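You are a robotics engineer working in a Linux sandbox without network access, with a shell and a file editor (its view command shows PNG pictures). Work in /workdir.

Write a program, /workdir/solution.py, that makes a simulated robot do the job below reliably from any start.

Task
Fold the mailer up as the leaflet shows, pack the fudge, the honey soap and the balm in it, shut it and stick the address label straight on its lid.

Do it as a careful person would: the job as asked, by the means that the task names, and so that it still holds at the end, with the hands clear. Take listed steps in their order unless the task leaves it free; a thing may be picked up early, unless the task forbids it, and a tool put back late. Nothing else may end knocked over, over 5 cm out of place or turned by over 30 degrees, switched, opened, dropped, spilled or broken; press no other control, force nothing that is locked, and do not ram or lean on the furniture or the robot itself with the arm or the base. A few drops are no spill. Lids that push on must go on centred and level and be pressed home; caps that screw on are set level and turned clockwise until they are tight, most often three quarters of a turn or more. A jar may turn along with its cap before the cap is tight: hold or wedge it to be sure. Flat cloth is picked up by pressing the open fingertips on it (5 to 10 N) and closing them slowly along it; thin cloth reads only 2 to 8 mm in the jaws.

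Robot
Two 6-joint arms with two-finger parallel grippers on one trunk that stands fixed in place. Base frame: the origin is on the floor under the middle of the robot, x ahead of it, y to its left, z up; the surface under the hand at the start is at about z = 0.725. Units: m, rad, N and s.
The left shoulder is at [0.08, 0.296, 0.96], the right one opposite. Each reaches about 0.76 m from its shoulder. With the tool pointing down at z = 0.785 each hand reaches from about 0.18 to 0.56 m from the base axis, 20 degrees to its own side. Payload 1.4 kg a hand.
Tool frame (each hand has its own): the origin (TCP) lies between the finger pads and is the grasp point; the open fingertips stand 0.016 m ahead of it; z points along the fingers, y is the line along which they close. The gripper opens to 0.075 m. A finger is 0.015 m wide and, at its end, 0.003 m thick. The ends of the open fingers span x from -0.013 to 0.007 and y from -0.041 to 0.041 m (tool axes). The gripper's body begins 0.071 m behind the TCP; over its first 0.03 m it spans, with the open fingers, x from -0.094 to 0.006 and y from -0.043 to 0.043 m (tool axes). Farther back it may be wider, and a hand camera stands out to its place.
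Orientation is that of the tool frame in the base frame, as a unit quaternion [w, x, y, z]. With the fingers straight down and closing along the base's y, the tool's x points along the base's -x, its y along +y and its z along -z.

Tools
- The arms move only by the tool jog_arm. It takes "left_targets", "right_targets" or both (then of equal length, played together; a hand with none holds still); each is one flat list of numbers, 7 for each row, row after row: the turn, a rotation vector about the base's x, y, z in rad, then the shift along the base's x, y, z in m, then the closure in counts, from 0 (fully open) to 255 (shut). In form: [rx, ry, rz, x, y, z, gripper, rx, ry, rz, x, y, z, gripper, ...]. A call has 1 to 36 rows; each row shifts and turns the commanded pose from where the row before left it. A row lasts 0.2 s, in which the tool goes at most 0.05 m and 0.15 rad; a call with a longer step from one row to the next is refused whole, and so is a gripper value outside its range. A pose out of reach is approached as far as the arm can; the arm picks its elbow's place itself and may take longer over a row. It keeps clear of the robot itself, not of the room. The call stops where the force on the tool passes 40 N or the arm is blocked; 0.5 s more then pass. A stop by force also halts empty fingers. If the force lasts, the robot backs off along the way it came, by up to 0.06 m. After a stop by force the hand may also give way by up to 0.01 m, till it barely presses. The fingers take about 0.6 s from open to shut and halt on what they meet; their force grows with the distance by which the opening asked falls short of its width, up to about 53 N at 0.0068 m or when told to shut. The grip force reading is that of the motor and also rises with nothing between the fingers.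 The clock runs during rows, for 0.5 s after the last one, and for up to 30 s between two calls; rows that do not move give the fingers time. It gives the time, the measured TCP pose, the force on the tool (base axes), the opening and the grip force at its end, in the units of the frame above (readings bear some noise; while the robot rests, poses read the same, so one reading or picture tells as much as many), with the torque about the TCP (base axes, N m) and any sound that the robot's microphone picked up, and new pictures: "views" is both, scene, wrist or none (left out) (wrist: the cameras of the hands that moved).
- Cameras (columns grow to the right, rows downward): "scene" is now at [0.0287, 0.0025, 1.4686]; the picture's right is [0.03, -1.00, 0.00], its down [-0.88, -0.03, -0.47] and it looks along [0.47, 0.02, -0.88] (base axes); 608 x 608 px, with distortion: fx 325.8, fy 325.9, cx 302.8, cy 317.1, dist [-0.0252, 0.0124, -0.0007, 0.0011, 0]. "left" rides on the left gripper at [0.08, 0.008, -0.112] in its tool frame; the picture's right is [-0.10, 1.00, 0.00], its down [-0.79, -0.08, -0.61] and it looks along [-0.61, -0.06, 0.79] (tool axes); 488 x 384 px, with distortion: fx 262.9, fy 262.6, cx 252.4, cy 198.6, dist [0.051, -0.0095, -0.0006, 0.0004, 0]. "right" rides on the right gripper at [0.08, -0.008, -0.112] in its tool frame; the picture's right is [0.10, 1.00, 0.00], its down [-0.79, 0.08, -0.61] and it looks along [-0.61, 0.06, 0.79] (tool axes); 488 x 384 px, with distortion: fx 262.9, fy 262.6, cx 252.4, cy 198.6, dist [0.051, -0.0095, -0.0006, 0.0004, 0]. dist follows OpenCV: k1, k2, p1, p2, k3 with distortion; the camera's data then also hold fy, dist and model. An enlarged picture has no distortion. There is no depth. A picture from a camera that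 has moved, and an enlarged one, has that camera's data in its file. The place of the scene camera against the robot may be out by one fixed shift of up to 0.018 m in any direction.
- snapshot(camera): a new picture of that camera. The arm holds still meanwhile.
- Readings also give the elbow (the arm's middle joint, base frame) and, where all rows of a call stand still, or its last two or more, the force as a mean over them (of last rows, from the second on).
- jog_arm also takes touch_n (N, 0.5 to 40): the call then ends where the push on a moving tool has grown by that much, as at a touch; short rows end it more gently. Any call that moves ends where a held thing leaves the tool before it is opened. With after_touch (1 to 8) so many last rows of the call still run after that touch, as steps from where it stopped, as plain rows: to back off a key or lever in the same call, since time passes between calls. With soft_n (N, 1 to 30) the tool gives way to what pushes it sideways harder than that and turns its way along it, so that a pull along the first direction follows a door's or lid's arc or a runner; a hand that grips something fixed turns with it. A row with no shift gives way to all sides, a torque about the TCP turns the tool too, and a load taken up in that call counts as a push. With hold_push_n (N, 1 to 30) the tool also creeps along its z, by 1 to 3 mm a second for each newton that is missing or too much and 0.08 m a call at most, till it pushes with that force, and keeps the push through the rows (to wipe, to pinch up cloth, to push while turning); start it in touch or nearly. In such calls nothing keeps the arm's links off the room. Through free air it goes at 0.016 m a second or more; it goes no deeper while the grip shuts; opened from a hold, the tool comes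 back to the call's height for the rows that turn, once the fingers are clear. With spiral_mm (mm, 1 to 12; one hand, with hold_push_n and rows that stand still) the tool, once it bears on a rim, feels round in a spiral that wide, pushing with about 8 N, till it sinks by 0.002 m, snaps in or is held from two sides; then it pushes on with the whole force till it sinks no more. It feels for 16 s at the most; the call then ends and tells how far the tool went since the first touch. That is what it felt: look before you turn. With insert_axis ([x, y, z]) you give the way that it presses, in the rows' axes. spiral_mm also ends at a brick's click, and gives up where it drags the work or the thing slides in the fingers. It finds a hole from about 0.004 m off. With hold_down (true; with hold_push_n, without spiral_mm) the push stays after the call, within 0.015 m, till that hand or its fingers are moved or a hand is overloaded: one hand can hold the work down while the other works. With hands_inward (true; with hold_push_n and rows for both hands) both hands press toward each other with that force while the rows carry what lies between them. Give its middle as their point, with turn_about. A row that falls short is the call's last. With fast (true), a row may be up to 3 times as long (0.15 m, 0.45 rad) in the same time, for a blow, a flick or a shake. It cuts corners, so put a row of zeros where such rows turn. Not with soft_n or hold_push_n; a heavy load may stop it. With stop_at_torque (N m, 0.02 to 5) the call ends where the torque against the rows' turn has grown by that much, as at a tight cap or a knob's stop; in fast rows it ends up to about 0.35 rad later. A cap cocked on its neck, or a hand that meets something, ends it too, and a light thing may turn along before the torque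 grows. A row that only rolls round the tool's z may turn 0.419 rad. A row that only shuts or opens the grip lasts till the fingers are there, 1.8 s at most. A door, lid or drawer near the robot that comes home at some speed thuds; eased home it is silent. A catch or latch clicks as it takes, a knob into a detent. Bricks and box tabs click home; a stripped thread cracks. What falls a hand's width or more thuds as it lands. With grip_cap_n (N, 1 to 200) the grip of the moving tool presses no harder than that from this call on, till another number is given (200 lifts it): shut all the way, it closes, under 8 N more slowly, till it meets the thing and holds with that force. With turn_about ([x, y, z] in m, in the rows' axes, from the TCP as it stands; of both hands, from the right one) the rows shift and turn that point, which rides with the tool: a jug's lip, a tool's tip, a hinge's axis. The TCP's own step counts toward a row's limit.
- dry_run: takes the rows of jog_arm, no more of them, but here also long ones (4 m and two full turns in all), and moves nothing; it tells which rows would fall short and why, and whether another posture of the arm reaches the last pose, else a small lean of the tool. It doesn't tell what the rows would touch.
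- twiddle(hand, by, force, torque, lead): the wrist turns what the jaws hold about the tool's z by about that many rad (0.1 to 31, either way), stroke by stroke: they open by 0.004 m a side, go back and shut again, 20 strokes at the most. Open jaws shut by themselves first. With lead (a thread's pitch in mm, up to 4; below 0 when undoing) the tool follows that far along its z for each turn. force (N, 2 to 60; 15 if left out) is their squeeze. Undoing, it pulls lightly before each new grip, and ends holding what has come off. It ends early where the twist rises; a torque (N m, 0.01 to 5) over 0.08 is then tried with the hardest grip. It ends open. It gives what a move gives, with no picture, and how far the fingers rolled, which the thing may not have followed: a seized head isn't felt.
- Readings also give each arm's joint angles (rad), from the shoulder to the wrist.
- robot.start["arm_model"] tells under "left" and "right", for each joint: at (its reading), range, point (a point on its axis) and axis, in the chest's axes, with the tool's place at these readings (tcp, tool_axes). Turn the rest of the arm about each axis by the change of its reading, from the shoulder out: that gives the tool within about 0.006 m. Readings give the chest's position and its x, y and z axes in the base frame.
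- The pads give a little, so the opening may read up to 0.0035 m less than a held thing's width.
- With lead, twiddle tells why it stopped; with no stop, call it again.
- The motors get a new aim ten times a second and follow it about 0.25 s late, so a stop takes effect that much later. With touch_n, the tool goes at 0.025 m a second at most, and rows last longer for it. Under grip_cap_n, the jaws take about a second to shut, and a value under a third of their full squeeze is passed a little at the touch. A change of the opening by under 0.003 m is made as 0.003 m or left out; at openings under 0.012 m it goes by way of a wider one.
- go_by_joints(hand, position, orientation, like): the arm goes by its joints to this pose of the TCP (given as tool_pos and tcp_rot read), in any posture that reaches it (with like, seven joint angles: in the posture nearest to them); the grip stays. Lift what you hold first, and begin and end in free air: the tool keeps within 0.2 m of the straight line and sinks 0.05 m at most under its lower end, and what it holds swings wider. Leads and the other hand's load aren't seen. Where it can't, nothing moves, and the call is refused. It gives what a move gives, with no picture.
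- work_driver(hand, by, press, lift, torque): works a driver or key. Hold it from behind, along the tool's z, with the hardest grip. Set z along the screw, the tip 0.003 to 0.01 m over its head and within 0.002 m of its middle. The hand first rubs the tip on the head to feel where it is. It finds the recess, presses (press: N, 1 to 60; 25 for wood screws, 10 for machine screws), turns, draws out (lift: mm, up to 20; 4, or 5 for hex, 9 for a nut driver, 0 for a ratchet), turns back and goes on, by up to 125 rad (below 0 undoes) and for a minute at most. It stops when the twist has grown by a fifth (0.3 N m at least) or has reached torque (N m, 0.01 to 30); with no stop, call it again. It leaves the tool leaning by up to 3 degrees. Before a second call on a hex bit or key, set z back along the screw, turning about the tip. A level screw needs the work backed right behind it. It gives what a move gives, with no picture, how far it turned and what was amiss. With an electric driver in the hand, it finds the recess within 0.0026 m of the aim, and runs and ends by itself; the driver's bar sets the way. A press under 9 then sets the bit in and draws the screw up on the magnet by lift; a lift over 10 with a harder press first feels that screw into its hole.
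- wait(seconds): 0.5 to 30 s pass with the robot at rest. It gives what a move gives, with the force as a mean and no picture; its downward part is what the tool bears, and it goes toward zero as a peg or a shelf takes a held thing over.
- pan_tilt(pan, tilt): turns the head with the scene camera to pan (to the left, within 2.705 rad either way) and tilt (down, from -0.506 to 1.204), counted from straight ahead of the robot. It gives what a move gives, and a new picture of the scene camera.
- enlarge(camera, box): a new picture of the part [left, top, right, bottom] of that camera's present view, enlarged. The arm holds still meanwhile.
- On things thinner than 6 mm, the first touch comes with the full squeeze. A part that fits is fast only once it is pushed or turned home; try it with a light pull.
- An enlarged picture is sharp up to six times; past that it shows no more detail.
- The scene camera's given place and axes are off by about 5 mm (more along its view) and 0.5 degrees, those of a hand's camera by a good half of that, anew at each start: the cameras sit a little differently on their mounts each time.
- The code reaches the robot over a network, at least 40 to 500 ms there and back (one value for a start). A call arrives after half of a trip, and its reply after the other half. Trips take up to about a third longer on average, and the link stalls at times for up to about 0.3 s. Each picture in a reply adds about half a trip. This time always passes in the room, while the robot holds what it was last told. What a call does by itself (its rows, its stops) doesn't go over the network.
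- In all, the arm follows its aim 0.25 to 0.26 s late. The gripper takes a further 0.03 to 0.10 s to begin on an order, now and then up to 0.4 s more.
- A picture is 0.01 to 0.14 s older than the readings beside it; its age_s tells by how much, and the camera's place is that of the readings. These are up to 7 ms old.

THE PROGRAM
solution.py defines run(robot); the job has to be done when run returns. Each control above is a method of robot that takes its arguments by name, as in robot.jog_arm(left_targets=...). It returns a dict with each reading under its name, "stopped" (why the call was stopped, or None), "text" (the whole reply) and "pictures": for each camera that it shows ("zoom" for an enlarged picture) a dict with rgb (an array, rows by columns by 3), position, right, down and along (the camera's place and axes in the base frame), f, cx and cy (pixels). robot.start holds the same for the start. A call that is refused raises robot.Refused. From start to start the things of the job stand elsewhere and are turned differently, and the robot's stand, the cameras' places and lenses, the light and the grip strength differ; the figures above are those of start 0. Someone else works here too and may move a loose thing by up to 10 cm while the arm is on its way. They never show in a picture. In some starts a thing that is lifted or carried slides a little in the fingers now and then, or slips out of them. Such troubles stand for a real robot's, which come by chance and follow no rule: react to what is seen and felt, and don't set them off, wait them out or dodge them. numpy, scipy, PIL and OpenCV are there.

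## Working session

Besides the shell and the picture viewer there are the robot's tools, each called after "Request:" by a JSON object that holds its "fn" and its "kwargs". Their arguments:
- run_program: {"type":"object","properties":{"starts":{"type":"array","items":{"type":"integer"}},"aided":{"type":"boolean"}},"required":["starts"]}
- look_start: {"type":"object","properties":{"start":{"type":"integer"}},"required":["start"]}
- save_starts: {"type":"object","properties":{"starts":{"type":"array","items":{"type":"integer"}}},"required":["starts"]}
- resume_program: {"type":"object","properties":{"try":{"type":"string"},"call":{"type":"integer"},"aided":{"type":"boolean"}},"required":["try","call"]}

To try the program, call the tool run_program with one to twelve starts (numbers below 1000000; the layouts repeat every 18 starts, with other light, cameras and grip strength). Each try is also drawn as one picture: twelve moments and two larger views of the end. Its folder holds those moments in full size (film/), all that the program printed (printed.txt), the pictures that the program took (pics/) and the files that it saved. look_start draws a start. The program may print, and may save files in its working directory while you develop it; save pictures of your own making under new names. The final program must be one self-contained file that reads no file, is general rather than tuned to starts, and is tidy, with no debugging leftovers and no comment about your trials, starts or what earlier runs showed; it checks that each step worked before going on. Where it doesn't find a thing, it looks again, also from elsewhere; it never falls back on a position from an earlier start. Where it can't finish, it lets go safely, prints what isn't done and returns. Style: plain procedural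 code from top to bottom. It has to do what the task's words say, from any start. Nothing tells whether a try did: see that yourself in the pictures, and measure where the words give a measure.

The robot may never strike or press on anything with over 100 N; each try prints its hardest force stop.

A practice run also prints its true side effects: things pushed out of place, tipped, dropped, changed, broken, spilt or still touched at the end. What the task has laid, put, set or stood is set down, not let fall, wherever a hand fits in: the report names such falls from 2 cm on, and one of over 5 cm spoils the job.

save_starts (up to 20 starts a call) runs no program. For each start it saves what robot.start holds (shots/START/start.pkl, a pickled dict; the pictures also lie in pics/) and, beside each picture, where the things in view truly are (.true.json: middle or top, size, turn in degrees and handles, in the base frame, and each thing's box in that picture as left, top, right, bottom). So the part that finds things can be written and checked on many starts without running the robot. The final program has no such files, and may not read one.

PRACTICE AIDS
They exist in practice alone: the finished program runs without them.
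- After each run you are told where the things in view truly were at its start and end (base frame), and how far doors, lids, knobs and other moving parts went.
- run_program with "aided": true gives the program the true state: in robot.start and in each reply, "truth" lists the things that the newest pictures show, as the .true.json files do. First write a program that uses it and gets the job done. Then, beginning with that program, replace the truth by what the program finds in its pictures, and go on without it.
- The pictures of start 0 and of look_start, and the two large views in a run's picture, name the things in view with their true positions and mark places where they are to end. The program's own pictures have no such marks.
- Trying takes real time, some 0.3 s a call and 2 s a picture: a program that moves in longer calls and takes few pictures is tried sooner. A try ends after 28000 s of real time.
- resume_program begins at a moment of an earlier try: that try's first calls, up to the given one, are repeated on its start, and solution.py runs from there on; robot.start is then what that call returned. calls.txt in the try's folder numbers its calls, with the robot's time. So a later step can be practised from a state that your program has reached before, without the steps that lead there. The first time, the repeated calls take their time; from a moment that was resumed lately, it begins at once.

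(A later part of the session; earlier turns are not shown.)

```bash
cd /workdir; cat src/80_shut.py; cat src/95_job.py
```

```text
# ---------------------------------------------------------------- shutting

def hold_by_rim(side):
    """Holds the mailer down by the top of a side wall, clear of the lid's way."""
    spot = from_side(side, (-10, SIGN[side] * 89, 68), -8, 52)
    travel({side: up(60, spot)}, 0.0)
    go(side, up(5, spot), settle=1)
    lead(side, up(5, spot), settle=1)
    bear_down(side, spot, 10)
    st("rim", side)  #D


def shut_lid(side):
    """One finger draws the lid forward; the other bends the tuck flap in, so that it goes down behind the front wall."""
    def outside(name, lid, tuck, r):
        return on_lid(name, (228.6 + r, SIGN[side] * 8, 0), back=90, lid=lid, tuck=tuck)

    def drawing(lid, lean, width=OPEN, back=31):
        along = vec(-np.sin(np.radians(lean)), 0, np.cos(np.radians(lean)))
        p = outside("lid", lid, 0, -back) if lid > lean else outside("lid", lid, 0, 2) - (back + 2) * along
        return across(p, lean, side, 18) @ shift(0, -SIGN[side] * width / 2, 0), width

    def squeezing(lid, tuck):
        du, _, dw = outside("lid", lid, tuck, -31) - outside("tuck", lid, tuck, 28)
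        return drawing(lid, np.degrees(np.arctan2(dw, du)), float(np.hypot(du, dw)))

    behind = drawing(S["angles"]["lid"] - 7, 15, back=20)[0]
    travel({side: up(70, behind)}, OPEN)
    go(side, behind, speed=100, settle=1)
    st("behind", side)  #D
    for state in ((0, 15, OPEN, 28), (15, 10), (28, 3), (40, -6), (48, -12), (48, -10, 62.0)):
        lead(side, *drawing(*state), settle=1)
        st(state, side)  #D
    for state in ((50, 80), (51, 92)):
        lead(side, *squeezing(*state), settle=1)
        st(state, side)  #D
    ease_off(OTHER[side])
    for state in ((52, 103), (54, 114), (62, 116), (71, 112)):
        lead(side, *squeezing(*state), settle=1)
        st(state, side)  #D
    for state in ((73, 18, 43.0), (76, 12, 48.0), (83, 8, 50.0), (90, 5, 50.0), (92, 5, 50.0)):
        lead(side, *drawing(*state), settle=1)
        st(state, side)  #D
    pause(8)
    st("held", side)  #D
    ease_off(side)
    S["angles"].update(back=90.0, lid=90.0, tuck=90.0)
    park(*SIDES)
    look_at_mailer({"lid": 60.0}, {"lid": 20.0}, {"lid": -15.0}, lid=10)
    show(); truth()  #D
    expect(S["angles"]["lid"] > 83, "the lid is not shut")


# ---------------------------------------------------------------- the job

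def back_wall_steps():
    if S["angles"].get("back", 0) < 25:
        bend_wing()
        lift_lid()
    else:
        hold_floor()
    raise_back_wall()


def right_ear_steps():
    take_handle("left")
    for wall in ("front", "back"):
        fold_ear("right", wall)
    park("right")
    leave_handle("left")


def left_side_steps():
    take_handle("right")
    for wall in ("front", "back"):
        fold_ear("left", wall)
    straighten_back_wall("left")
    raise_side("left")
    roll_side("left")


def right_side_steps():
    take_side_wall("left", 8)
    raise_side("right")
    roll_side("right")
    S["firm"] |= {"front", "back"}
    S["angles"].update(front=90.0, back=90.0)


def tray_steps():
    raise_front_wall()
    right_ear_steps()
    left_side_steps()
    right_side_steps()


def tuck_steps():
    take_side_wall("left", 30)
    fold_tuck("right")
    leave_handle("left")


def wing_steps(side):
    take_side_wall(OTHER[side], 30)
    fold_wing(side)
    leave_handle(OTHER[side])


def lid_steps():
    hold_by_rim("left")
    shut_lid("right")


def last_steps():
    lid_steps()
    lay_label(S["way"])


def plan(steps, usual, **state):
    """Where to do these steps, and balls that fill the mailer's way there and the arms' ways. The goods can be moved, so they don't count."""
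    state["things"] = {name: points for name, points in S["things"].items() if name not in GOODS}
    goal = best_place(steps, vec(*usual), **state)
    way = np.vstack([mailer_points(blend(S["box"], goal, s), S["angles"]) for s in (0.25, 0.5, 0.75, 1)])
    return goal, np.vstack([np.c_[way, np.full(len(way), 10.0)], *rehearse(steps, box=goal, **state)[1]])


def arrange(steps, usual, later=np.zeros((0, 4))):
    """Takes the mailer to a good place for these steps, and the goods out of their way and of the later ones'."""
    goal, busy = plan(steps, usual)
    S["busy"] = busy, later
    loose = sorted(set(GOODS) - S["inside"], key=lambda name: -S["seen"][name][1, 3])
    view = snapshot("scene") if loose else None
    for name in loose:
        if name not in S["things"] or fit_thing(view, name, S["seen"][name], (2,))[0] < 0.4:
            find(name)
    for name in loose:
        if min(out_of_the_way(S["things"][name])) < 12:
            set_aside(name)
    if goal is not S["box"]:
        move_mailer(goal)


def get_ready():
    """Drags the flat blank to where the folding begins, and looks at it anew there if that is far off."""
    start = S["box"]
    arrange(back_wall_steps, (315, -14, 3), plan(tray_steps, (385, 11, 0), angles={"back": 86.0, "lid": -28.0, "left wing": 28.0})[1])
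    if gap(start, S["box"])[0] > 60:
        for side in SIDES:
            calibrate(side, VIEWS[1::2])


def arranged(steps, *usual):
    arrange(steps, usual)
    steps()


def shut():
    """Shuts the lid in a place where the label can be laid on it. If it has jammed before, the wings are folded anew."""
    if S["tries"]:
        arranged(lambda: wing_steps("right"), 356, 42, 0)
        arranged(lambda: wing_steps("left"), 368, -18, 0)
    S["way"] = label_way()
    arrange(last_steps, (368, -18, 0))
    lid_steps()


JOB = [
    ("cal left", lambda: calibrate("left", VIEWS)),
    ("calibrate", lambda: calibrate("right", VIEWS)),
    ("ready", get_ready),
    ("back", lambda: arranged(back_wall_steps, 315, -14, 3)),
    ("second", lambda: arrange(tray_steps, (385, 11, 0))),
    ("front", lambda: arranged(raise_front_wall, 385, 11, 0)),
    ("rears", lambda: arranged(right_ear_steps, 385, 11, 0)),
    ("lside", lambda: arranged(left_side_steps, 395, 11, 0)),
    ("rside", lambda: arranged(right_side_steps, 400, 11, 0)),
    ("topack", lambda: arrange(over_tray, (392, 15, 0))),
    ("fudge", lambda: pack("fudge")),
    ("soap", lambda: pack("soap")),
    ("balm", lambda: pack("balm")),
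    ("tuck", lambda: arranged(tuck_steps, 392, 12, 0)),
    ("rwing", lambda: arranged(lambda: wing_steps("right"), 356, 42, 0)),
    ("lwing", lambda: arranged(lambda: wing_steps("left"), 368, -18, 0)),
    ("shut", shut),
    ("label", lambda: lay_label(take_label())),
]
```

```bash
cd /workdir; cat src/10_base.py src/20_arm.py src/35_model.py
```

```text
"""Fold a roll-end mailer, pack it, shut it and label it.

Poses are 4x4 matrices. Lengths are in millimetres and angles in degrees, except at the robot's interface.
The mailer's frame lies under the middle of its floor: u towards the lid, v to the left, w up.
"""
import contextlib
import itertools
import re

import cv2
import numpy as np
from scipy.ndimage import map_coordinates
from scipy.spatial import cKDTree

SIDES = ("left", "right")
SIGN = {"left": 1, "right": -1}
OTHER = {"left": "right", "right": "left"}
TABLE = 725.0
TIP = 16.0
OPEN = 75.0
JOINTS = [0, 1, 3, 4, 5, 6]
STIFFNESS = np.array([500, 500, 350, 18, 13, 11.0])
X, Y, Z = np.eye(3)
S = {}


class Failed(Exception):
    """A step did not work."""


def expect(condition, complaint):
    if not condition:
        raise Failed(complaint)


# ---------------------------------------------------------------- geometry

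def vec(*a):
    return np.array(a, float)


def unit(v):
    v = np.asarray(v, float)
    return v / np.linalg.norm(v, axis=-1, keepdims=True)


def rodrigues(w):
    return cv2.Rodrigues(np.asarray(w, float))[0]


def rotvec(R):
    w = 0.5 * vec(R[2, 1] - R[1, 2], R[0, 2] - R[2, 0], R[1, 0] - R[0, 1])
    s, c = np.linalg.norm(w), 0.5 * (R[0, 0] + R[1, 1] + R[2, 2] - 1)
    if s < 1e-6:
        return w if c > 0 else cv2.Rodrigues(np.ascontiguousarray(R[:3, :3]))[0].ravel()
    return w * np.arctan2(s, c) / s


def pose(R=None, p=(0, 0, 0)):
    T = np.eye(4)
    if R is not None:
        T[:3, :3] = R[:3, :3]
    T[:3, 3] = p
    return T


def shift(*p):
    return pose(None, p if len(p) == 3 else p[0])


def turn(axis, degrees, about=(0, 0, 0)):
    R = rodrigues(unit(axis) * np.radians(degrees))
    return pose(R, about - R @ np.asarray(about, float))


def twist(x):
    return pose(rodrigues(x[:3]), x[3:6])


def inv(T):
    return pose(T[:3, :3].T, -T[:3, :3].T @ T[:3, 3])


def apply(T, points):
    return np.asarray(points, float) @ T[:3, :3].T + T[:3, 3]


def squared_up(R):
    u, _, vt = np.linalg.svd(np.asarray(R, float))
    return u @ vt


def blend(A, B, s):
    R = rodrigues(s * rotvec(B[:3, :3] @ A[:3, :3].T)) @ A[:3, :3]
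    return pose(R, A[:3, 3] + s * (B[:3, 3] - A[:3, 3]))


def gap(A, B):
    """Distance (mm) and angle (degrees) between two poses."""
    return np.linalg.norm(A[:3, 3] - B[:3, 3]), np.degrees(np.linalg.norm(rotvec(A[:3, :3] @ B[:3, :3].T)))


def heading(T):
    return np.degrees(np.arctan2(T[1, 0], T[0, 0]))


def wrap(degrees, period=360.0):
    return (degrees + period / 2) % period - period / 2


def hand(p, yaw=0.0, pitch=0.0, roll=0.0):
    """Pose of the fingertips at p. With no angles they point down and the hand's camera is on the -x side.

    yaw turns the hand about the vertical, pitch swings the tips away from the camera's side,
    roll swings them to the hand's left.
    """
    down = pose(np.diag([-1.0, 1.0, -1.0]))
    return shift(p) @ turn(Z, yaw) @ turn(Y, -pitch) @ turn(X, roll) @ down


def gauss_newton(residuals, x, steps, rounds=6):
    """Least squares with numeric derivatives; returns the solution and its normal matrix."""
    x = np.array(x, float)
    for _ in range(rounds):
        r = residuals(x)
        J = np.stack([(residuals(x + d) - r) / s for d, s in zip(np.diag(steps), steps)], 1)
        x -= np.linalg.solve(J.T @ J, J.T @ r)
    return x, J.T @ J


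def up(height, T):
    return shift(0, 0, height) @ T


# ---------------------------------------------------------------- arms

def read_arm(start, side):
    """Kinematic model of an arm. Its tool point is the middle of the fingertips."""
    m = start["arm_model"][side]
    chest = 1e3 * np.array(start["chest position"])
    tcp = pose(squared_up(np.array(m["tool_axes"]).T), 1e3 * np.array(m["tcp"]) + chest)
    arm = {"at": np.array(m["at"])[JOINTS], "range": np.array(m["range"])[JOINTS],
           "point": 1e3 * np.array(m["point"])[JOINTS] + chest, "axis": unit(np.array(m["axis"])[JOINTS]),
           "tip": tcp @ shift(0, 0, TIP), "error": np.zeros(18), "views": [], "width": OPEN, "lost": False, "load": []}
    arm["eye"] = inv(arm["tip"]) @ given_camera(start["pictures"][side])
    arm["aim"] = np.array(start[side + "_joint angles"])[JOINTS]
    arm["sent"] = read_tcp(start, side)
    return arm


def read_tcp(reply, side):
    w, *v = reply[side + "_tcp_rot"]
    n = np.linalg.norm(v)
    return pose(rodrigues(np.array(v) / n * 2 * np.arctan2(n, w)), 1e3 * np.array(reply[side + "_tool_pos"]))


def chain(arm, q):
    """Fingertip pose, joint points and joint axes of the nominal arm."""
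    R, t, points, axes = np.eye(3), np.zeros(3), [], []
    for point, axis, angle in zip(arm["point"], arm["axis"], q - arm["at"]):
        points.append(R @ point + t)
        axes.append(R @ axis)
        R = R @ rodrigues(axis * angle)
        t = points[-1] - R @ point
    return pose(R, t) @ arm["tip"], np.array(points), np.array(axes)


def mount(arm, error):
    return shift(arm["point"][0]) @ twist(error[6:12]) @ shift(-arm["point"][0])


def true_tip(arm, q, error=None):
    error = arm["error"] if error is None else error
    return mount(arm, error) @ chain(arm, q + error[:6])[0]


def true_eye(arm, q, error=None):
    error = arm["error"] if error is None else error
    return true_tip(arm, q, error) @ arm["eye"] @ twist(error[12:])


def solve(arm, T, q=None):
    """Joint readings that truly bring the fingertips to T, and how far (mm) they fall short."""
    offset = arm["error"][:6]
    goal = inv(mount(arm, arm["error"])) @ T
    q = np.array(arm["aim"] if q is None else q)
    low, high = arm["range"].T + [[0.02], [-0.02]]
    for _ in range(40):
        now, points, axes = chain(arm, q + offset)
        e = np.r_[goal[:3, 3] - now[:3, 3], 150 * rotvec(goal[:3, :3] @ now[:3, :3].T)]
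        if np.linalg.norm(e) < 0.02:
            break
        J = np.vstack([np.cross(axes, now[:3, 3] - points).T, 150 * axes.T])
        step = J.T @ np.linalg.solve(J @ J.T + 25 * np.eye(6), e)
        q = np.clip(q + step * min(1, 0.4 / np.abs(step).max()), low, high)
    return q, np.linalg.norm(e)


def joints(side):
    return np.array(S["reply"][side + "_joint angles"])[JOINTS] if S["robot"] else S[side]["aim"]


def tip(side):
    """Where the fingertips truly are."""
    return true_tip(S[side], joints(side))


def aim(side):
    """Where the fingertips were last told to be."""
    return true_tip(S[side], S[side]["aim"])


def opening(side):
    return 1e3 * S["reply"][side + "_gripper_width"]


def force(side):
    return np.array(S["reply"][side + "_contact_force"])


def posture(side, T):
    """Joint readings for a pose, in the arm's usual posture; None where it is out of reach."""
    q, short = solve(S[side], T, S[side]["at"])
    return q if short < 0.5 else None


def place_and_width(item, place, width):
    """A path's items are poses (reached in a straight line), joint readings, openings, or pairs of a place and an opening."""
    return item if isinstance(item, tuple) else (place, item) if np.isscalar(item) else (item, width)


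def waypoints(side, path, speed):
    """Cuts a path into rows of joint readings and opening, beginning with the present ones."""
    arm = S[side]
    T, width, q = aim(side), arm["width"], arm["aim"]
    rows = [np.r_[q, width]]
    for item in path:
        place, goal_width = place_and_width(item, T, width)
        by_joints, start = place.ndim == 1, q
        goal = true_tip(arm, place) if by_joints else place
        far, angle = gap(T, goal)
        if by_joints:
            passed = [true_tip(arm, start + s * (place - start)) for s in np.linspace(0, 1, 9)]
            far, angle = 8 * np.max([gap(A, B) for A, B in zip(passed, passed[1:])], 0)
        count = max(1, int(np.ceil(max(far / (0.2 * speed), angle / min(8.0, 0.2 * speed), abs(goal_width - width) / 25) - 1e-3)))
        for s in np.arange(1, count + 1) / count:
            q, short = (start + s * (place - start), 0) if by_joints else solve(arm, blend(T, goal, s), q)
            expect(short < 8, f"the {side} hand cannot reach {np.round(goal[:3, 3])}")
            rows.append(np.r_[q, width + (goal_width - width) * s])
        T, width = goal, goal_width
    return np.array(rows)


def targets(side, rows):
    """The robot's relative rows for these joint readings and openings."""
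    arm, flat = S[side], []
    for row in rows:
        T = chain(arm, row[:6])[0] @ shift(0, 0, -TIP)
        w, d = rotvec(T[:3, :3] @ arm["sent"][:3, :3].T), (T[:3, 3] - arm["sent"][:3, 3]) / 1e3
        w, d = w * min(1, 0.149 / (np.linalg.norm(w) + 1e-9)), d * min(1, 0.0498 / (np.linalg.norm(d) + 1e-9))
        arm["sent"] = pose(rodrigues(w) @ arm["sent"][:3, :3], arm["sent"][:3, 3] + 1e3 * d)
        arm["aim"], arm["width"] = row[:6], row[6]
        flat += [*map(float, w), *map(float, d), float(np.clip(255 * (1 - row[6] / OPEN), 0, 255))]
    return flat


def move(paths, speed=150.0, settle=0, **options):
    """Plays a path for one hand or both ({side: path}); the shorter one is stretched to end with the other.

    A call that is cut short leaves the robot's command where the hand is. Where that came only from easing a pinch, the rest is played on.
    """
    if not S["robot"]:
        return mime(paths)
    plans = {side: waypoints(side, paths.get(side, ()), speed) for side in SIDES}
    count = max(len(rows) for rows in plans.values()) - 1
    shares = np.r_[np.arange(1, count + 1) / count, np.ones(settle)]
    plans = {side: np.stack([np.interp(shares, np.linspace(0, 1, len(rows)), column) for column in rows.T], 1) for side, rows in plans.items()}
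    moving, first, stops = list(paths), 0, 0
    while (left := len(shares) - first) > 0:
        size = int(np.ceil(left / np.ceil(left / 36)))
        reply = S["reply"] = S["robot"].jog_arm(**options, **{side + "_targets": targets(side, plans[side][first:first + size]) for side in moving})
        S["clicks"] += reply["text"].count("click")
        if reply["stopped"]:
            row = re.search(r"row (\d+)", reply["stopped"])
            moving, size, stops = SIDES, int(row[1]) - 1 if row else size - 1, stops + 1
        if reply["stopped"] or any("out of reach" in key for key in reply):
            for side in moving:
                S[side].update(aim=joints(side), sent=chain(S[side], joints(side))[0] @ shift(0, 0, -TIP), lost=True)
        if reply["stopped"]:
            expect("left the tool" in reply["stopped"] and stops < 3 and not S["left"]["load"], reply["stopped"])
        first += size


def go(side, *path, **options):
    move({side: path}, **options)


def pause(seconds):
    if S["robot"]:
        S["reply"] = S["robot"].wait(seconds=seconds)


# ---------------------------------------------------------------- the mailer's panels and creases

CARD = 3.0
HALF_PANELS = {  # parent, crease's axis, a point on it, outline of the left half or left panel on the flat blank
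    "floor": (None, Y, (0, 0), [(-56.5, 0), (-56.5, 93.4), (56.5, 93.4), (56.5, 0)]),
    "front": ("floor", Y, (-56.5, 0), [(-108.2, 0), (-111.3, 7.4), (-118.7, 10.5), (-118.7, 90.3), (-56.5, 90.3), (-56.5, 0)]),
    "back": ("floor", -Y, (56.5, 0), [(56.5, 0), (56.5, 90.3), (119.06, 90.3), (119.06, 0)]),
    "lid": ("back", -Y, (119.06, 0), [(119.06, 0), (119.06, 83.6), (228.6, 83.6), (228.6, 0)]),
    "tuck": ("lid", -Y, (228.6, 0), [(228.6, 0), (228.6, 77.6), (266, 77.6), (275, 75.2), (282.8, 68), (286, 60), (286, 0)]),
    "front ear": ("front", X, (0, 89.85), [(-116.9, 89.85), (-115, 117.8), (-101.8, 142.3), (-63.6, 142.3), (-59.8, 138.6), (-59.8, 89.85)]),
    "back ear": ("back", X, (0, 89.85), [(59.8, 89.85), (59.8, 138.6), (63.6, 142.3), (101.8, 142.3), (115, 117.8), (116.9, 89.85)]),
    "wing": ("lid", X, (0, 82.1), [(122, 82.1), (126.6, 99.2), (133.8, 109.6), (143.9, 119), (156, 127.8), (169.2, 136.3),
                                   (203.8, 136.3), (223.2, 82.1)]),
    "outer": ("floor", X, (0, 93.4), [(-57.9, 93.4), (-57.9, 156.3), (57.9, 156.3), (57.9, 93.4)]),
    "top": ("outer", X, (0, 156.3), [(-53.8, 156.3), (-53.8, 163.1), (53.8, 163.1), (53.8, 156.3)]),
    "inner": ("top", X, (0, 163.1), [(-53.6, 163.1), (-50.9, 224), (50.9, 224), (53.6, 163.1)]),
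}


def build_panels():
    panels = {}
    for name, (parent, axis, (u, v), half) in HALF_PANELS.items():
        half = np.array(half, float)
        if v == 0:
            panels[name] = (parent, axis, vec(u, 0, CARD / 2), np.vstack([half, half[-2:0:-1] * [1, -1]]))
        for side in SIDES if v else ():
            above = parent if parent in panels else f"{side} {parent}"
            panels[f"{side} {name}"] = (above, SIGN[side] * axis, vec(0, SIGN[side] * v, CARD / 2), (half * [1, SIGN[side]])[::SIGN[side]])
    return panels


PANELS = build_panels()


def panel_pose(name, angles):
    """Carries points of a panel from the flat blank to their place in the mailer's frame."""
    parent, axis, point, _ = PANELS[name]
    return np.eye(4) if parent is None else panel_pose(parent, angles) @ turn(axis, angles.get(name, 0.0), point)
```

```bash
cd /workdir; cat src/48_route.py src/50_start.py src/60_handling.py
```

```text
# ---------------------------------------------------------------- keeping clear of things

BODY = np.array([(86, 0, -135, 20), *[(x, y, -86, 12) for x in (-4, -33, -62, -90) for y in (-43, 0, 43)], (-44, 0, -125, 31),
                 (-44, 0, -152, 31), (-44, 0, -180, 31), (-82, 0, -110, 15), (15, 0, -138, 8), (50, 0, -136, 8)], float)
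FINGER = np.array([(1, 2, -5, 6), (-5, 3, -19, 11), (-3, 5, -38, 10), (-25, 5, -40, 13), (-4, 9, -60, 12), (-28, 9, -60, 14), (-52, 9, -64, 14)], float)
DETOURS = sorted(itertools.product((0, -70, -140), (0, 70, 140, -70), (0, 60, 120, 200)), key=np.linalg.norm)


def bulk(side, q, width):
    """Middles and radii of balls that fill camera, hand, fingers, load, wrist and forearm, in this order."""
    T, points, axes = chain(S[side], q)
    finger = FINGER + (0, width / 2, 0, 0)
    balls = np.vstack([BODY, finger, finger * (1, -1, 1, 1), *S[side]["load"]])
    wrist = apply(T, (-44, 0, -183)) - 45 * axes[4]
    arm = [wrist, (wrist + points[3]) / 2, *np.linspace(points[3], points[2], 6)]
    return np.vstack([apply(T, balls[:, :3]), arm]), np.r_[balls[:, 3], [39] * len(arm)]


def true_bulk(side, q, width):
    arm = S[side]
    p, r = bulk(side, q + arm["error"][:6], width)
    return apply(mount(arm, arm["error"]), p), r


def ease(side, q):
    """How comfortable a posture is: the least of the degrees left in the joints and the millimetres to the robot and the table."""
    low, high = S[side]["range"].T
    p, r = bulk(side, q, 0.0)
    _, points, _ = chain(S[side], q)
    margins = r + np.r_[26, [10] * (len(p) - 9), [0] * 8]
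    trunk = np.hypot(np.maximum(p[:, 0] - 151, 0), np.maximum(np.abs(p[:, 2] - 827) - 20, 0))
    column = np.vstack([np.linspace(points[0] * (1, 1, 0) + 850 * Z, points[1], 5), np.linspace(points[1], points[2], 8)])
    own = np.linalg.norm(p[:-6, None] - column, axis=2).min(1) - margins[:-6] - 40
    p, r = true_bulk(side, q, 0.0)
    table = (p[:, 2] - r)[np.r_[:len(BODY), -8:0]].min() - TABLE + 4
    return min(np.degrees(np.minimum(q - low, high - q)).min(), (trunk - margins).min(), own.min(), table)


def leeway(side, T):
    q = posture(side, T)
    return -100.0 if q is None else ease(side, q)


def block(T, length, width, height):
    """Points that fill a block standing on T."""
    return apply(T, list(itertools.product(*(np.linspace(a, b, int((b - a) / 14) + 2) for a, b in
                                             ((-length / 2, length / 2), (-width / 2, width / 2), (0, height))))))


def panel_points(outline):
    grid = itertools.product(*(np.arange(a + 7, b, 14) for a, b in zip(outline.min(0), outline.max(0))))
    inner = [(u, v, CARD / 2) for u, v in grid if cv2.pointPolygonTest(outline.astype(np.float32), (float(u), float(v)), False) > 0]
    return np.vstack([*inner, rim_samples(outline, 9.0)[0]] if inner else [rim_samples(outline, 9.0)[0]])


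SHEETS = {name: panel_points(panel[3]) for name, panel in PANELS.items()}


def mailer_points(box, angles):
    return np.vstack([apply(box @ panel_pose(name, angles), SHEETS[name]) for name in PANELS])


def room(side, q, width, tree):
    """How far (mm) the arm keeps from these obstacles."""
    p, r = true_bulk(side, q, width)
    return (tree.query(p)[0] - r).min()


def apart(side, q, width):
    """How far (mm) the arm keeps from the other one."""
    other = OTHER[side]
    (p, r), (p2, r2) = bulk(side, q, width), bulk(other, S[other]["aim"], S[other]["width"])
    return (np.linalg.norm(p[:, None] - p2, axis=2) - r[:, None] - r2).min()


def route(side, goal, width):
    """Postures that lead to the goal posture clear of everything, by the smallest detour that does."""
    arm, tree = S[side], cKDTree(np.vstack([mailer_points(S["box"], S["angles"]), *S["things"].values()]))

    def margin(q):
        return min(room(side, q, width, tree), apart(side, q, width) - 5, ease(side, q) + 18, true_tip(arm, q)[2, 3] - TABLE)

    def worst(stops, bar):
        least = np.inf
        for a, b in zip(stops, stops[1:]):
            for s in np.linspace(0, 1, int(np.abs(b - a).max() / 0.05) + 3)[1:]:
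                least = min(least, margin(a + s * (b - a)))
                if least < bar:
                    return least
        return least

    wanted, best = min(22, margin(arm["aim"]) - 3, margin(goal) - 3), (-np.inf, None)
    for (x, y, z), shares in itertools.product(DETOURS, ((0.5,), (0, 1), (0.75,), (0.25,))):
        by = [arm["aim"] + s * (goal - arm["aim"]) for s in shares]
        stops = [solve(arm, shift(x, SIGN[side] * y, z) @ true_tip(arm, q), q)[0] for q in by] + [goal]
        best = max(best, (worst([arm["aim"], *stops], best[0]), stops), key=lambda found: found[0])
        if best[0] >= wanted:
            break
    if (x, y, z) != (0, 0, 0): print("   detour", side, (x, y, z), shares, round(best[0]), round(wanted))  #D
    expect(best[0] >= min(0, wanted - 5), f"the {side} hand finds no free way")
    return best[1]


def travel(goals, width=None):
    """Takes each hand ({side: pose}) through free air. After a stop, the robot is told the goal outright as well."""
    for side, goal in goals.items():
        arm, q = S[side], posture(side, goal)
        expect(q is not None, f"the {side} hand cannot reach {np.round(goal[:3, 3])}")
        wide = arm["width"] if width is None else width
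        if np.abs(q - arm["aim"]).max() > 0.002 or wide != arm["width"]:
            stops = route(side, q, max(wide, arm["width"])) if S["robot"] else [q]
            go(side, *[(stop, wide) for stop in stops], speed=220, settle=1)
        if arm["lost"] and S["robot"]:
            T = chain(arm, q)[0] @ shift(0, 0, -TIP)
            w = rotvec(T)
            half = np.linalg.norm(w) / 2
            with contextlib.suppress(S["robot"].Refused):
                S["reply"] = S["robot"].go_by_joints(hand=side, position=(T[:3, 3] / 1e3).tolist(), like=np.insert(q, 2, 0.0).tolist(),
                                                     orientation=np.r_[np.cos(half), np.sin(half) * unit(w)].tolist())
                arm.update(aim=q, sent=T, lost=False)


def park_pose(side):
    return hand((300, SIGN[side] * 480, 980), yaw=SIGN[side] * 20)


def park(*sides):
    travel({side: park_pose(side) for side in sides})


# ---------------------------------------------------------------- rehearsing steps, to choose where to do them

def on_top(point):
    """How far inside the table's edge a point lies."""
    return cv2.pointPolygonTest(S["table"], (float(point[0]), float(point[1])), True)


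def cramp(margin, wanted):
    S["strain"] += max(0.0, wanted - margin) ** 2 / wanted
    if DEBUG and margin < wanted - 1: S["why"].append((round(max(0.0, wanted - margin) ** 2 / wanted), [f.name for f in traceback.extract_stack()[-5:-1]], wanted, round(margin)))  #D
    expect(S["strain"] < S["bar"], "too cramped")


def mime(paths):
    """Takes the hands along their paths in thought only."""
    for side, path in paths.items():
        arm = S[side]
        for item in path:
            place, arm["width"] = place_and_width(item, arm["aim"], arm["width"])
            arm["aim"], short = (place, 0.0) if place.ndim == 1 else solve(arm, place)
            cramp(ease(side, arm["aim"]) - short, 6)
            cramp(room(side, arm["aim"], arm["width"], S["tree"]), 15)
            cramp(apart(side, arm["aim"], arm["width"]) + S["closeness"], 15)
            S["swept"].append(np.c_[true_bulk(side, arm["aim"], arm["width"])])
            if (p := aim(side)[:3, 3])[2] < TABLE + 8:
                cramp(on_top(p), 12)


def mind(box):
    """Checks, in a rehearsal, that the mailer would lie on the table and clear of other things."""
    if not S["robot"]:
        cramp(4 * S["tree"].query(mailer_points(box, S["angles"]), distance_upper_bound=20)[0].min(), 60)
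        cramp(min(on_top(p) for p in apply(box, [(-30, -90, 0), (-30, 90, 0)])), 10)


def rehearse(steps, bar=np.inf, **state):
    """How cramped these steps would be from the present state with these changes (0 is best), and balls that fill the arms' way."""
    real = dict(S)
    S.update({side: dict(S[side]) for side in SIDES}, robot=None, strain=0.0, swept=[], bar=bar, closeness=25 * bool(state), **state)
    S.update(angles=dict(S["angles"]), firm=set(S["firm"]), things=dict(S["things"]), tree=cKDTree(np.vstack([*S["things"].values(), 0 * X])))
    S["why"] = WHY; WHY.clear()  #D
    try:
        if state:
            mind(S["box"])
        steps()
    except Failed as why:
        S["strain"] = np.inf
        WHY.append((999, str(why)))  #D
    result = S["strain"], S["swept"]
    S.clear()
    S.update(real)
    return result


def least_cramped(choices, steps):
    """The choice with which steps(choice) is least cramped; of nearly equal ones, the earliest."""
    best = (np.inf, choices[0])
    for choice in choices:
        best = min(best, (rehearse(lambda: steps(choice), best[0] - 0.5)[0], choice), key=lambda found: found[0])
        if best[0] < 0.5:
            break
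    return best[1]


def lying(x, y, yaw):
    return shift(x, y, TABLE) @ turn(Z, yaw)


def best_place(steps, usual, **state):
    """The place for the mailer where these steps are least cramped: where it lies, or one round a usual place (x, y, yaw)."""
    def oddness(offset):
        return np.linalg.norm(np.multiply(offset, (0.06, 0.03, 0.25)))

    def cost(offset):
        if offset not in costs:
            bar = min(costs.values(), default=np.inf) - oddness(offset)
            costs[offset] = oddness(offset) + rehearse(steps, bar, box=lying(*usual + offset), **state)[0]
        return costs[offset]

    usual, costs = usual + np.r_[(S["left"]["error"][9:11] + S["right"]["error"][9:11]) / 2, 0], {}
    staying = oddness(np.r_[S["box"][:2, 3], heading(S["box"])] - usual) + rehearse(steps, box=S["box"], **state)[0] - 5
    if staying < 0:
        return S["box"]
    best = min(sorted(itertools.product((0, -32, 32, 64), (0, -48, 48, 96, 144), (0, 16, -16)), key=oddness), key=cost)
    for step in (2, 1):
        moves = [s * step * d for d in np.diag((8, 12, 4)) for s in (1, -1)]
        while cost(better := min((tuple(best + d) for d in moves), key=cost)) < cost(best):
            best = better
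    if DEBUG: print("  place", usual + best, round(cost(best), 1), "staying", round(staying, 1), len(costs), rehearse(steps, box=lying(*usual + best), **state) and sorted(WHY, reverse=True)[:3])  #D
    return S["box"] if staying <= cost(best) else lying(*usual + best)


# ---------------------------------------------------------------- getting ready

def find(name):
    """Looks for a thing on the table, if need be with the nearer arm elsewhere and the head turned, and notes the room it takes."""
    side = "right" if name == "label" else "left"
    T = spot_thing(snapshot("scene"), name)
    for x, y, z, pan in ((180, 600, 1060, 0.3), (450, 300, 1020, -0.2), (330, 250, 1000, 0.5)):
        if T is None:
            travel({side: hand((x, SIGN[side] * y, z), SIGN[side] * 30, 35)})
            T = spot_thing(turned_head(SIGN[side] * pan), name)
            turned_head(0)
    expect(T is not None, f"the {name} was not found")
    quality, closer = fit_thing(close_up(apply(T, shape_of(name)), 20), name, T, (4, 2, 1, 0.4))
    T = closer if quality > 0.5 else T
    if name == "label":
        T = T @ turn(Z, wrap(heading(T), 180) - heading(T))
        S["things"].update(feeder=block(T @ shift(39, 0, 0), 116, 120, 75), label=block(T @ shift(-30, 0, 66), 25, 60, 9))
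    else:
        S["things"][name] = block(T, *GOODS[name][:2], 18)
    S["seen"][name] = T
    print("   found", name, T[:2, 3], round(heading(T)), round(quality, 2))  #D
    return T


def turned_head(pan):
    S["reply"] = S["robot"].pan_tilt(pan=S["head"][0] + pan, tilt=S["head"][1])
    return view_of(S["reply"]["pictures"]["scene"], "scene")


def begin(robot):
    """Parks the arms and finds everything. The flat blank sets the frame in which all is measured."""
    S.update(robot=robot, reply=robot.start, head=robot.start["head pan, tilt"], scene=np.eye(4), angles={}, firm=set(), things={}, seen={},
             clicks=0, inside=set(), **{side: read_arm(robot.start, side) for side in SIDES})
    move({side: [(park_pose(side), 0.0)] for side in SIDES}, speed=220)
    for _ in range(3):
        S["overview"] = snapshot("scene")
        S["box"] = search_blank(S["overview"])
        if S["box"] is not None:
            view = close_up(apply(S["box"], edge_points(RIM)[0]), 15)
            if found := locate_camera(view, S["box"], (20, 12, 8, 5, 3, 3)):
                break
    else:
        raise Failed("the flat mailer was not found")
    S["scene"], S["overview"]["pose"] = found[0] @ inv(view["pose"]), found[0]
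    survey_table(S["overview"])
    for name in THINGS:
        find(name)


VIEWS = [(0, 0, 0), (-60, 0, 0), (-110, 0, 0), (-90, 0, 35), (-40, -30, 0), (0, 0, -45), (0, 30, 0), (0, 0, 40), (50, 0, -35), (70, 0, 0),
         (40, -25, 0), (0, 15, -20)]


def calibrate(side, views):
    """Looks at the flat blank from these yaws, pitches and rolls, to learn where the hand truly is."""
    arm, sign = S[side], SIGN[side]
    tree, blank, known = cKDTree(np.vstack(list(S["things"].values()))), S["box"], (list(arm["views"]), arm["error"])
    for yaw, pitch, roll in views:
        eye = hand((0, 0, 0), sign * yaw, pitch, sign * roll) @ arm["eye"]
        for (u, v), far in itertools.product(((20, 30), (110, 40), (0, 110), (-30, 0)), (260, 300, 220, 340)):
            T = pose(eye, apply(S["box"], (u, sign * v, 0)) - far * eye[:3, :3] @ unit((0, -0.25, 1))) @ inv(arm["eye"])
            q = posture(side, T) if T[2, 3] > TABLE + 100 else None
            if q is not None and ease(side, q) > 4 and room(side, q, 0.0, tree) > 35:
                travel({side: T}, 0.0)
                view = snapshot(side)
                if found := locate_camera(view, S["box"]):
                    arm["views"].append((view["joints"], *found))
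                    fit_arm(side)
                break
    print(side, len(arm["views"]), np.round(np.degrees(arm["error"][:9]), 2), np.round(arm["error"][9:12], 1), np.round(arm["error"][15:], 1))  #D
    park(side)
    locate_mailer()
    print("   blank", np.round(gap(blank, S["box"]), 1))  #D
    if max(gap(blank, S["box"])) > 3:
        arm["views"], arm["error"] = known
        raise Failed("the mailer has been moved")
    S["box"] = blank
    expect(len(arm["views"]) >= 4, f"the {side} hand's camera did not make out the mailer")


# ---------------------------------------------------------------- ways of handling card

FINGERS = np.array([(x, y * np.interp(h, (0, 15, 28, 42, 58), (3, 5, 8, 13, 19)), -h) for h in range(0, 60, 2) for y in (-1, 1)
                    for x in np.linspace(7, -4 - 0.97 * h, 8)])


def on(name, angle, point):
    """Where a point given on the flat blank lies in the mailer's frame, when its panel is folded by this angle."""
    return apply(panel_pose(name, {**S["angles"], name: angle}), point)


def from_side(side, p, behind, above, spin=0.0):
    """The hand reaching in to p from its own side, its wrist swung by these angles towards the lid and upwards."""
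    sign = SIGN[side]
    return S["box"] @ hand(p, -sign * behind, 0, -sign * (90 - above)) @ turn(Z, sign * spin)


def touching(name, angle, point, T):
    """The shut hand, turned as T, with its tips at a point of a folded panel and backed off till it only touches the outside."""
    panel = S["box"] @ panel_pose(name, {**S["angles"], name: angle})
    T = pose(T, apply(panel, (*point, CARD / 2)))
    p = apply(inv(panel) @ T, FINGERS)
    outline = PANELS[name][3].astype(np.float32)
    over = np.array([cv2.pointPolygonTest(outline, (float(u), float(v)), False) >= 0 for u, v, _ in p])
    return shift(-panel[:3, 2] * np.max(p[over, 2])) @ T


def reached(side, T):
    q, short = solve(S[side], T, joints(side))
    expect(short < 8, f"the {side} hand cannot reach {np.round(T[:3, 3])}")
    return q


def expect_grip(side, width, slack, what):
    if S["robot"]:
        expect(abs(opening(side) - width) < slack, f"the {side} hand does not hold the {what} (it is {opening(side):.1f} mm open)")


def lead(side, T, width=None, steady=False, **options):
    """Goes to a pose against a load, ahead of it by as much as the soft joints are now behind.

    With steady, the other hand, which holds the mailer, makes up for what it has given way.
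    """
    other = OTHER[side]
    paths = {side: [(reached(side, T) + S[side]["aim"] - joints(side), S[side]["width"] if width is None else width)]}
    if steady:
        paths[other] = [S[other]["aim"] + S["steady"]["joints"] - joints(other)]
    move(paths, **{"speed": 80, **options})


def relax(side, *path):
    """Takes the load off both hands after a steadied push."""
    move({side: path, OTHER[side]: [S["steady"]["aim"]] * len(path)}, speed=60)


def loaded(side, T, push, point=(0, 0, 0)):
    """Joint aims that make the soft arm rest at T while a point of the hand pushes with this force (N)."""
    q = reached(side, T)
    now, points, axes = chain(S[side], q)
    return q + np.cross(axes, (apply(now, point) - points) / 1e3) @ push / STIFFNESS


def bear_down(side, spot, load, aside=0.0):
    """From a place without load just above a spot, presses down on it with about this force, and with another aside."""
    if not S["robot"]:
        return go(side, spot)
    free = force(side)[2]
    go(side, loaded(side, up(-load / 12, spot), aside - 0.8 * load * Z), speed=40, settle=2)
    for _ in range(4):
        missing = load - (force(side)[2] - free)
        if abs(missing) < 1.5 + 0.1 * load:
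            break
        go(side, up(-np.clip(missing / 4, -2, 3), aim(side)), speed=20, settle=2)


def hold(side, spot, load, aside=0.0):
    """Presses the shut fingers on a spot of the mailer, which follows them as far as they slide."""
    travel({side: up(80, spot)}, 0.0)
    go(side, up(6, spot), settle=1)
    bear_down(side, spot, load, aside)
    S["box"] = shift((tip(side) - spot)[:3, 3] * (1, 1, 0)) @ S["box"]


def ease_off(*sides, rise=60):
    """Lets the arms' springs relax and lifts the hands."""
    move({side: [up(2, tip(side)), up(10, tip(side))] for side in sides}, speed=50)
    move({side: [up(rise, aim(side))] for side in sides}, speed=200)


def drag(goal, spots):
    """Slides the mailer over the table under the fingertips, set down at these spots (u, v, yaw and pitch of a left hand)."""
    spots = {side: S["box"] @ hand((u, SIGN[side] * v, CARD), SIGN[side] * yaw, pitch) for side, (u, v, yaw, pitch) in spots.items()}
    travel({side: up(90, spot) for side, spot in spots.items()}, 0.0)
    move({side: [up(6, spot)] for side, spot in spots.items()}, settle=1)
    for side, spot in spots.items():
        bear_down(side, spot, 9)
    ends = {side: goal @ inv(S["box"]) @ tip(side) for side in spots}
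    for _ in range(3 if S["robot"] else 1):
        move({side: [shift((end - tip(side))[:3, 3] * (1, 1, 0)) @ aim(side)] for side, end in ends.items()}, speed=60, settle=1)
    ease_off(*spots)
    S["box"] = blend(S["box"], goal, 0.85)


def bring(goal):
    """Drags the mailer to a place, round whatever stands in its way."""
    def sweep(via):
        for A, B in ((S["box"], via), (via, goal)):
            for s in (0.2, 0.4, 0.6, 0.8):
                mind(blend(A, B, s))

    if "front" in S["angles"]:
        choices = list(itertools.product((-5,), (175, 155, 200), (-90, -75), (14, 30)))
    elif S["angles"]:
        choices = list(itertools.product((-5,), (125, 175, 70), (-90, -75), (14, 0, 30)))
    else:
        choices = list(itertools.product((30, -30), (125, 175, 70), (0, -45, -90, 45), (14, 0, 30)))
    for _ in range(6):
        far, angle = gap(S["box"], goal)
        if far < 8 and angle < 3:
            return
        vias = [goal] + [via for via in (pose(goal, S["box"][:3, 3]), pose(S["box"], goal[:3, 3])) if angle > 8 and far > 20]
        via, spots = min(vias, key=lambda via: rehearse(lambda: sweep(via))[0] + 10 * (via is not goal)), {}
        for side in SIDES:
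            spots[side] = least_cramped(choices, lambda spot: drag(via, {**spots, side: spot}))
        print("  drag", spots, via is goal, rehearse(lambda: sweep(via))[0], rehearse(lambda: drag(via, spots))[0])  #D
        drag(via, spots)
        park(*SIDES)
        locate_mailer()
        show(); truth()  #D
    expect(gap(S["box"], goal)[0] < 15, "the mailer did not slide where it should")


def take_handle(side):
    """Pinches the raised front wall, stands it upright and holds the mailer down by it."""
    def grip(angle):
        return S["box"] @ turn(Y, angle - 90, (-56.5, 0, CARD / 2)) @ hand((-56.5, SIGN[side] * 38, 27), -SIGN[side] * 90, 33)

    G = grip(S["angles"]["front"])
    travel({side: up(40, G @ shift(0, 0, -45))}, 36.0)
    go(side, G @ shift(0, 0, -45), G, speed=100, settle=1)
    go(side, 0.0, settle=3, grip_cap_n=200)
    expect_grip(side, 4, 3, "front wall")
    go(side, grip(90), speed=40, settle=1)
    S["angles"]["front"] = 90.0
    bear_down(side, grip(90), 10)
    look_at_mailer()
    S["handle"] = inv(S["box"]) @ tip(side)
    st("handle", side); show()  #D


def pinch_side_wall(side, pitch):
    G = S["box"] @ hand((-33, SIGN[side] * 88.5, 42) if pitch > 20 else (-22, SIGN[side] * 88.5, 34), 0, pitch)
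    travel({side: up(100, G)}, 34.0)
    go(side, G, speed=100, settle=1)
    go(side, 0.0, settle=3, grip_cap_n=25)
    expect_grip(side, 9.5, 3.5, "side wall")
    return G


def take_side_wall(side, pitch):
    """Holds the mailer down by a finished side wall."""
    bear_down(side, pinch_side_wall(side, pitch), 12)
    look_at_mailer()
    S["handle"] = inv(S["box"]) @ tip(side)
    S["steady"] = {"joints": joints(side), "aim": S[side]["aim"]}
    st("wall", side); show()  #D


def leave_handle(side):
    go(side, tip(side), speed=40)
    go(side, 28.0, settle=1, grip_cap_n=200)
    go(side, aim(side) @ shift(0, 0, -70), speed=150)
    park(side)
    look_at_mailer()


def carry_tray(side, pitch, goal):
    G = pinch_side_wall(side, pitch)
    end = goal @ inv(S["box"]) @ G
    go(side, up(8, G), up(8, end), end, speed=80, settle=1)
    S["box"] = goal
    leave_handle(side)


def move_mailer(goal):
    """Carries the mailer by a finished side wall, or drags it if it has none."""
    ways = [(side, pitch) for side in SIDES if f"{side} inner" in S["firm"] for pitch in (30, 22 if "tuck" in S["firm"] else 8)]
    if not ways:
        return bring(goal)
    for _ in range(2):
        if max(gap(S["box"], goal)) > 5:
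            carry_tray(*least_cramped(ways, lambda way: carry_tray(*way, goal)), goal)
            show(); truth()  #D


def retreat():
    """Lets go gently and takes both hands away. A good that is still held goes back where it came from."""
    if S["left"]["load"] and opening("left") > 40:
        go("left", pose(tip("left"), (*tip("left")[:2, 3], TABLE + 110)))
        travel({"left": up(40, S["picked"])})
        go("left", S["picked"], speed=60, settle=1)
    S["left"]["load"] = []
    away = [side for side in SIDES if gap(tip(side), park_pose(side))[0] > 30]
    for side in away:
        go(side, tip(side), speed=40)
        go(side, min(OPEN, opening(side) + 18) if opening(side) > 0.2 else 0.0, grip_cap_n=200, settle=1)
        q = solve(S[side], aim(side) @ shift(0, 0, -35))[0]
        go(side, q, solve(S[side], up(60, true_tip(S[side], q)), q)[0], speed=80)
    park(*SIDES)
```

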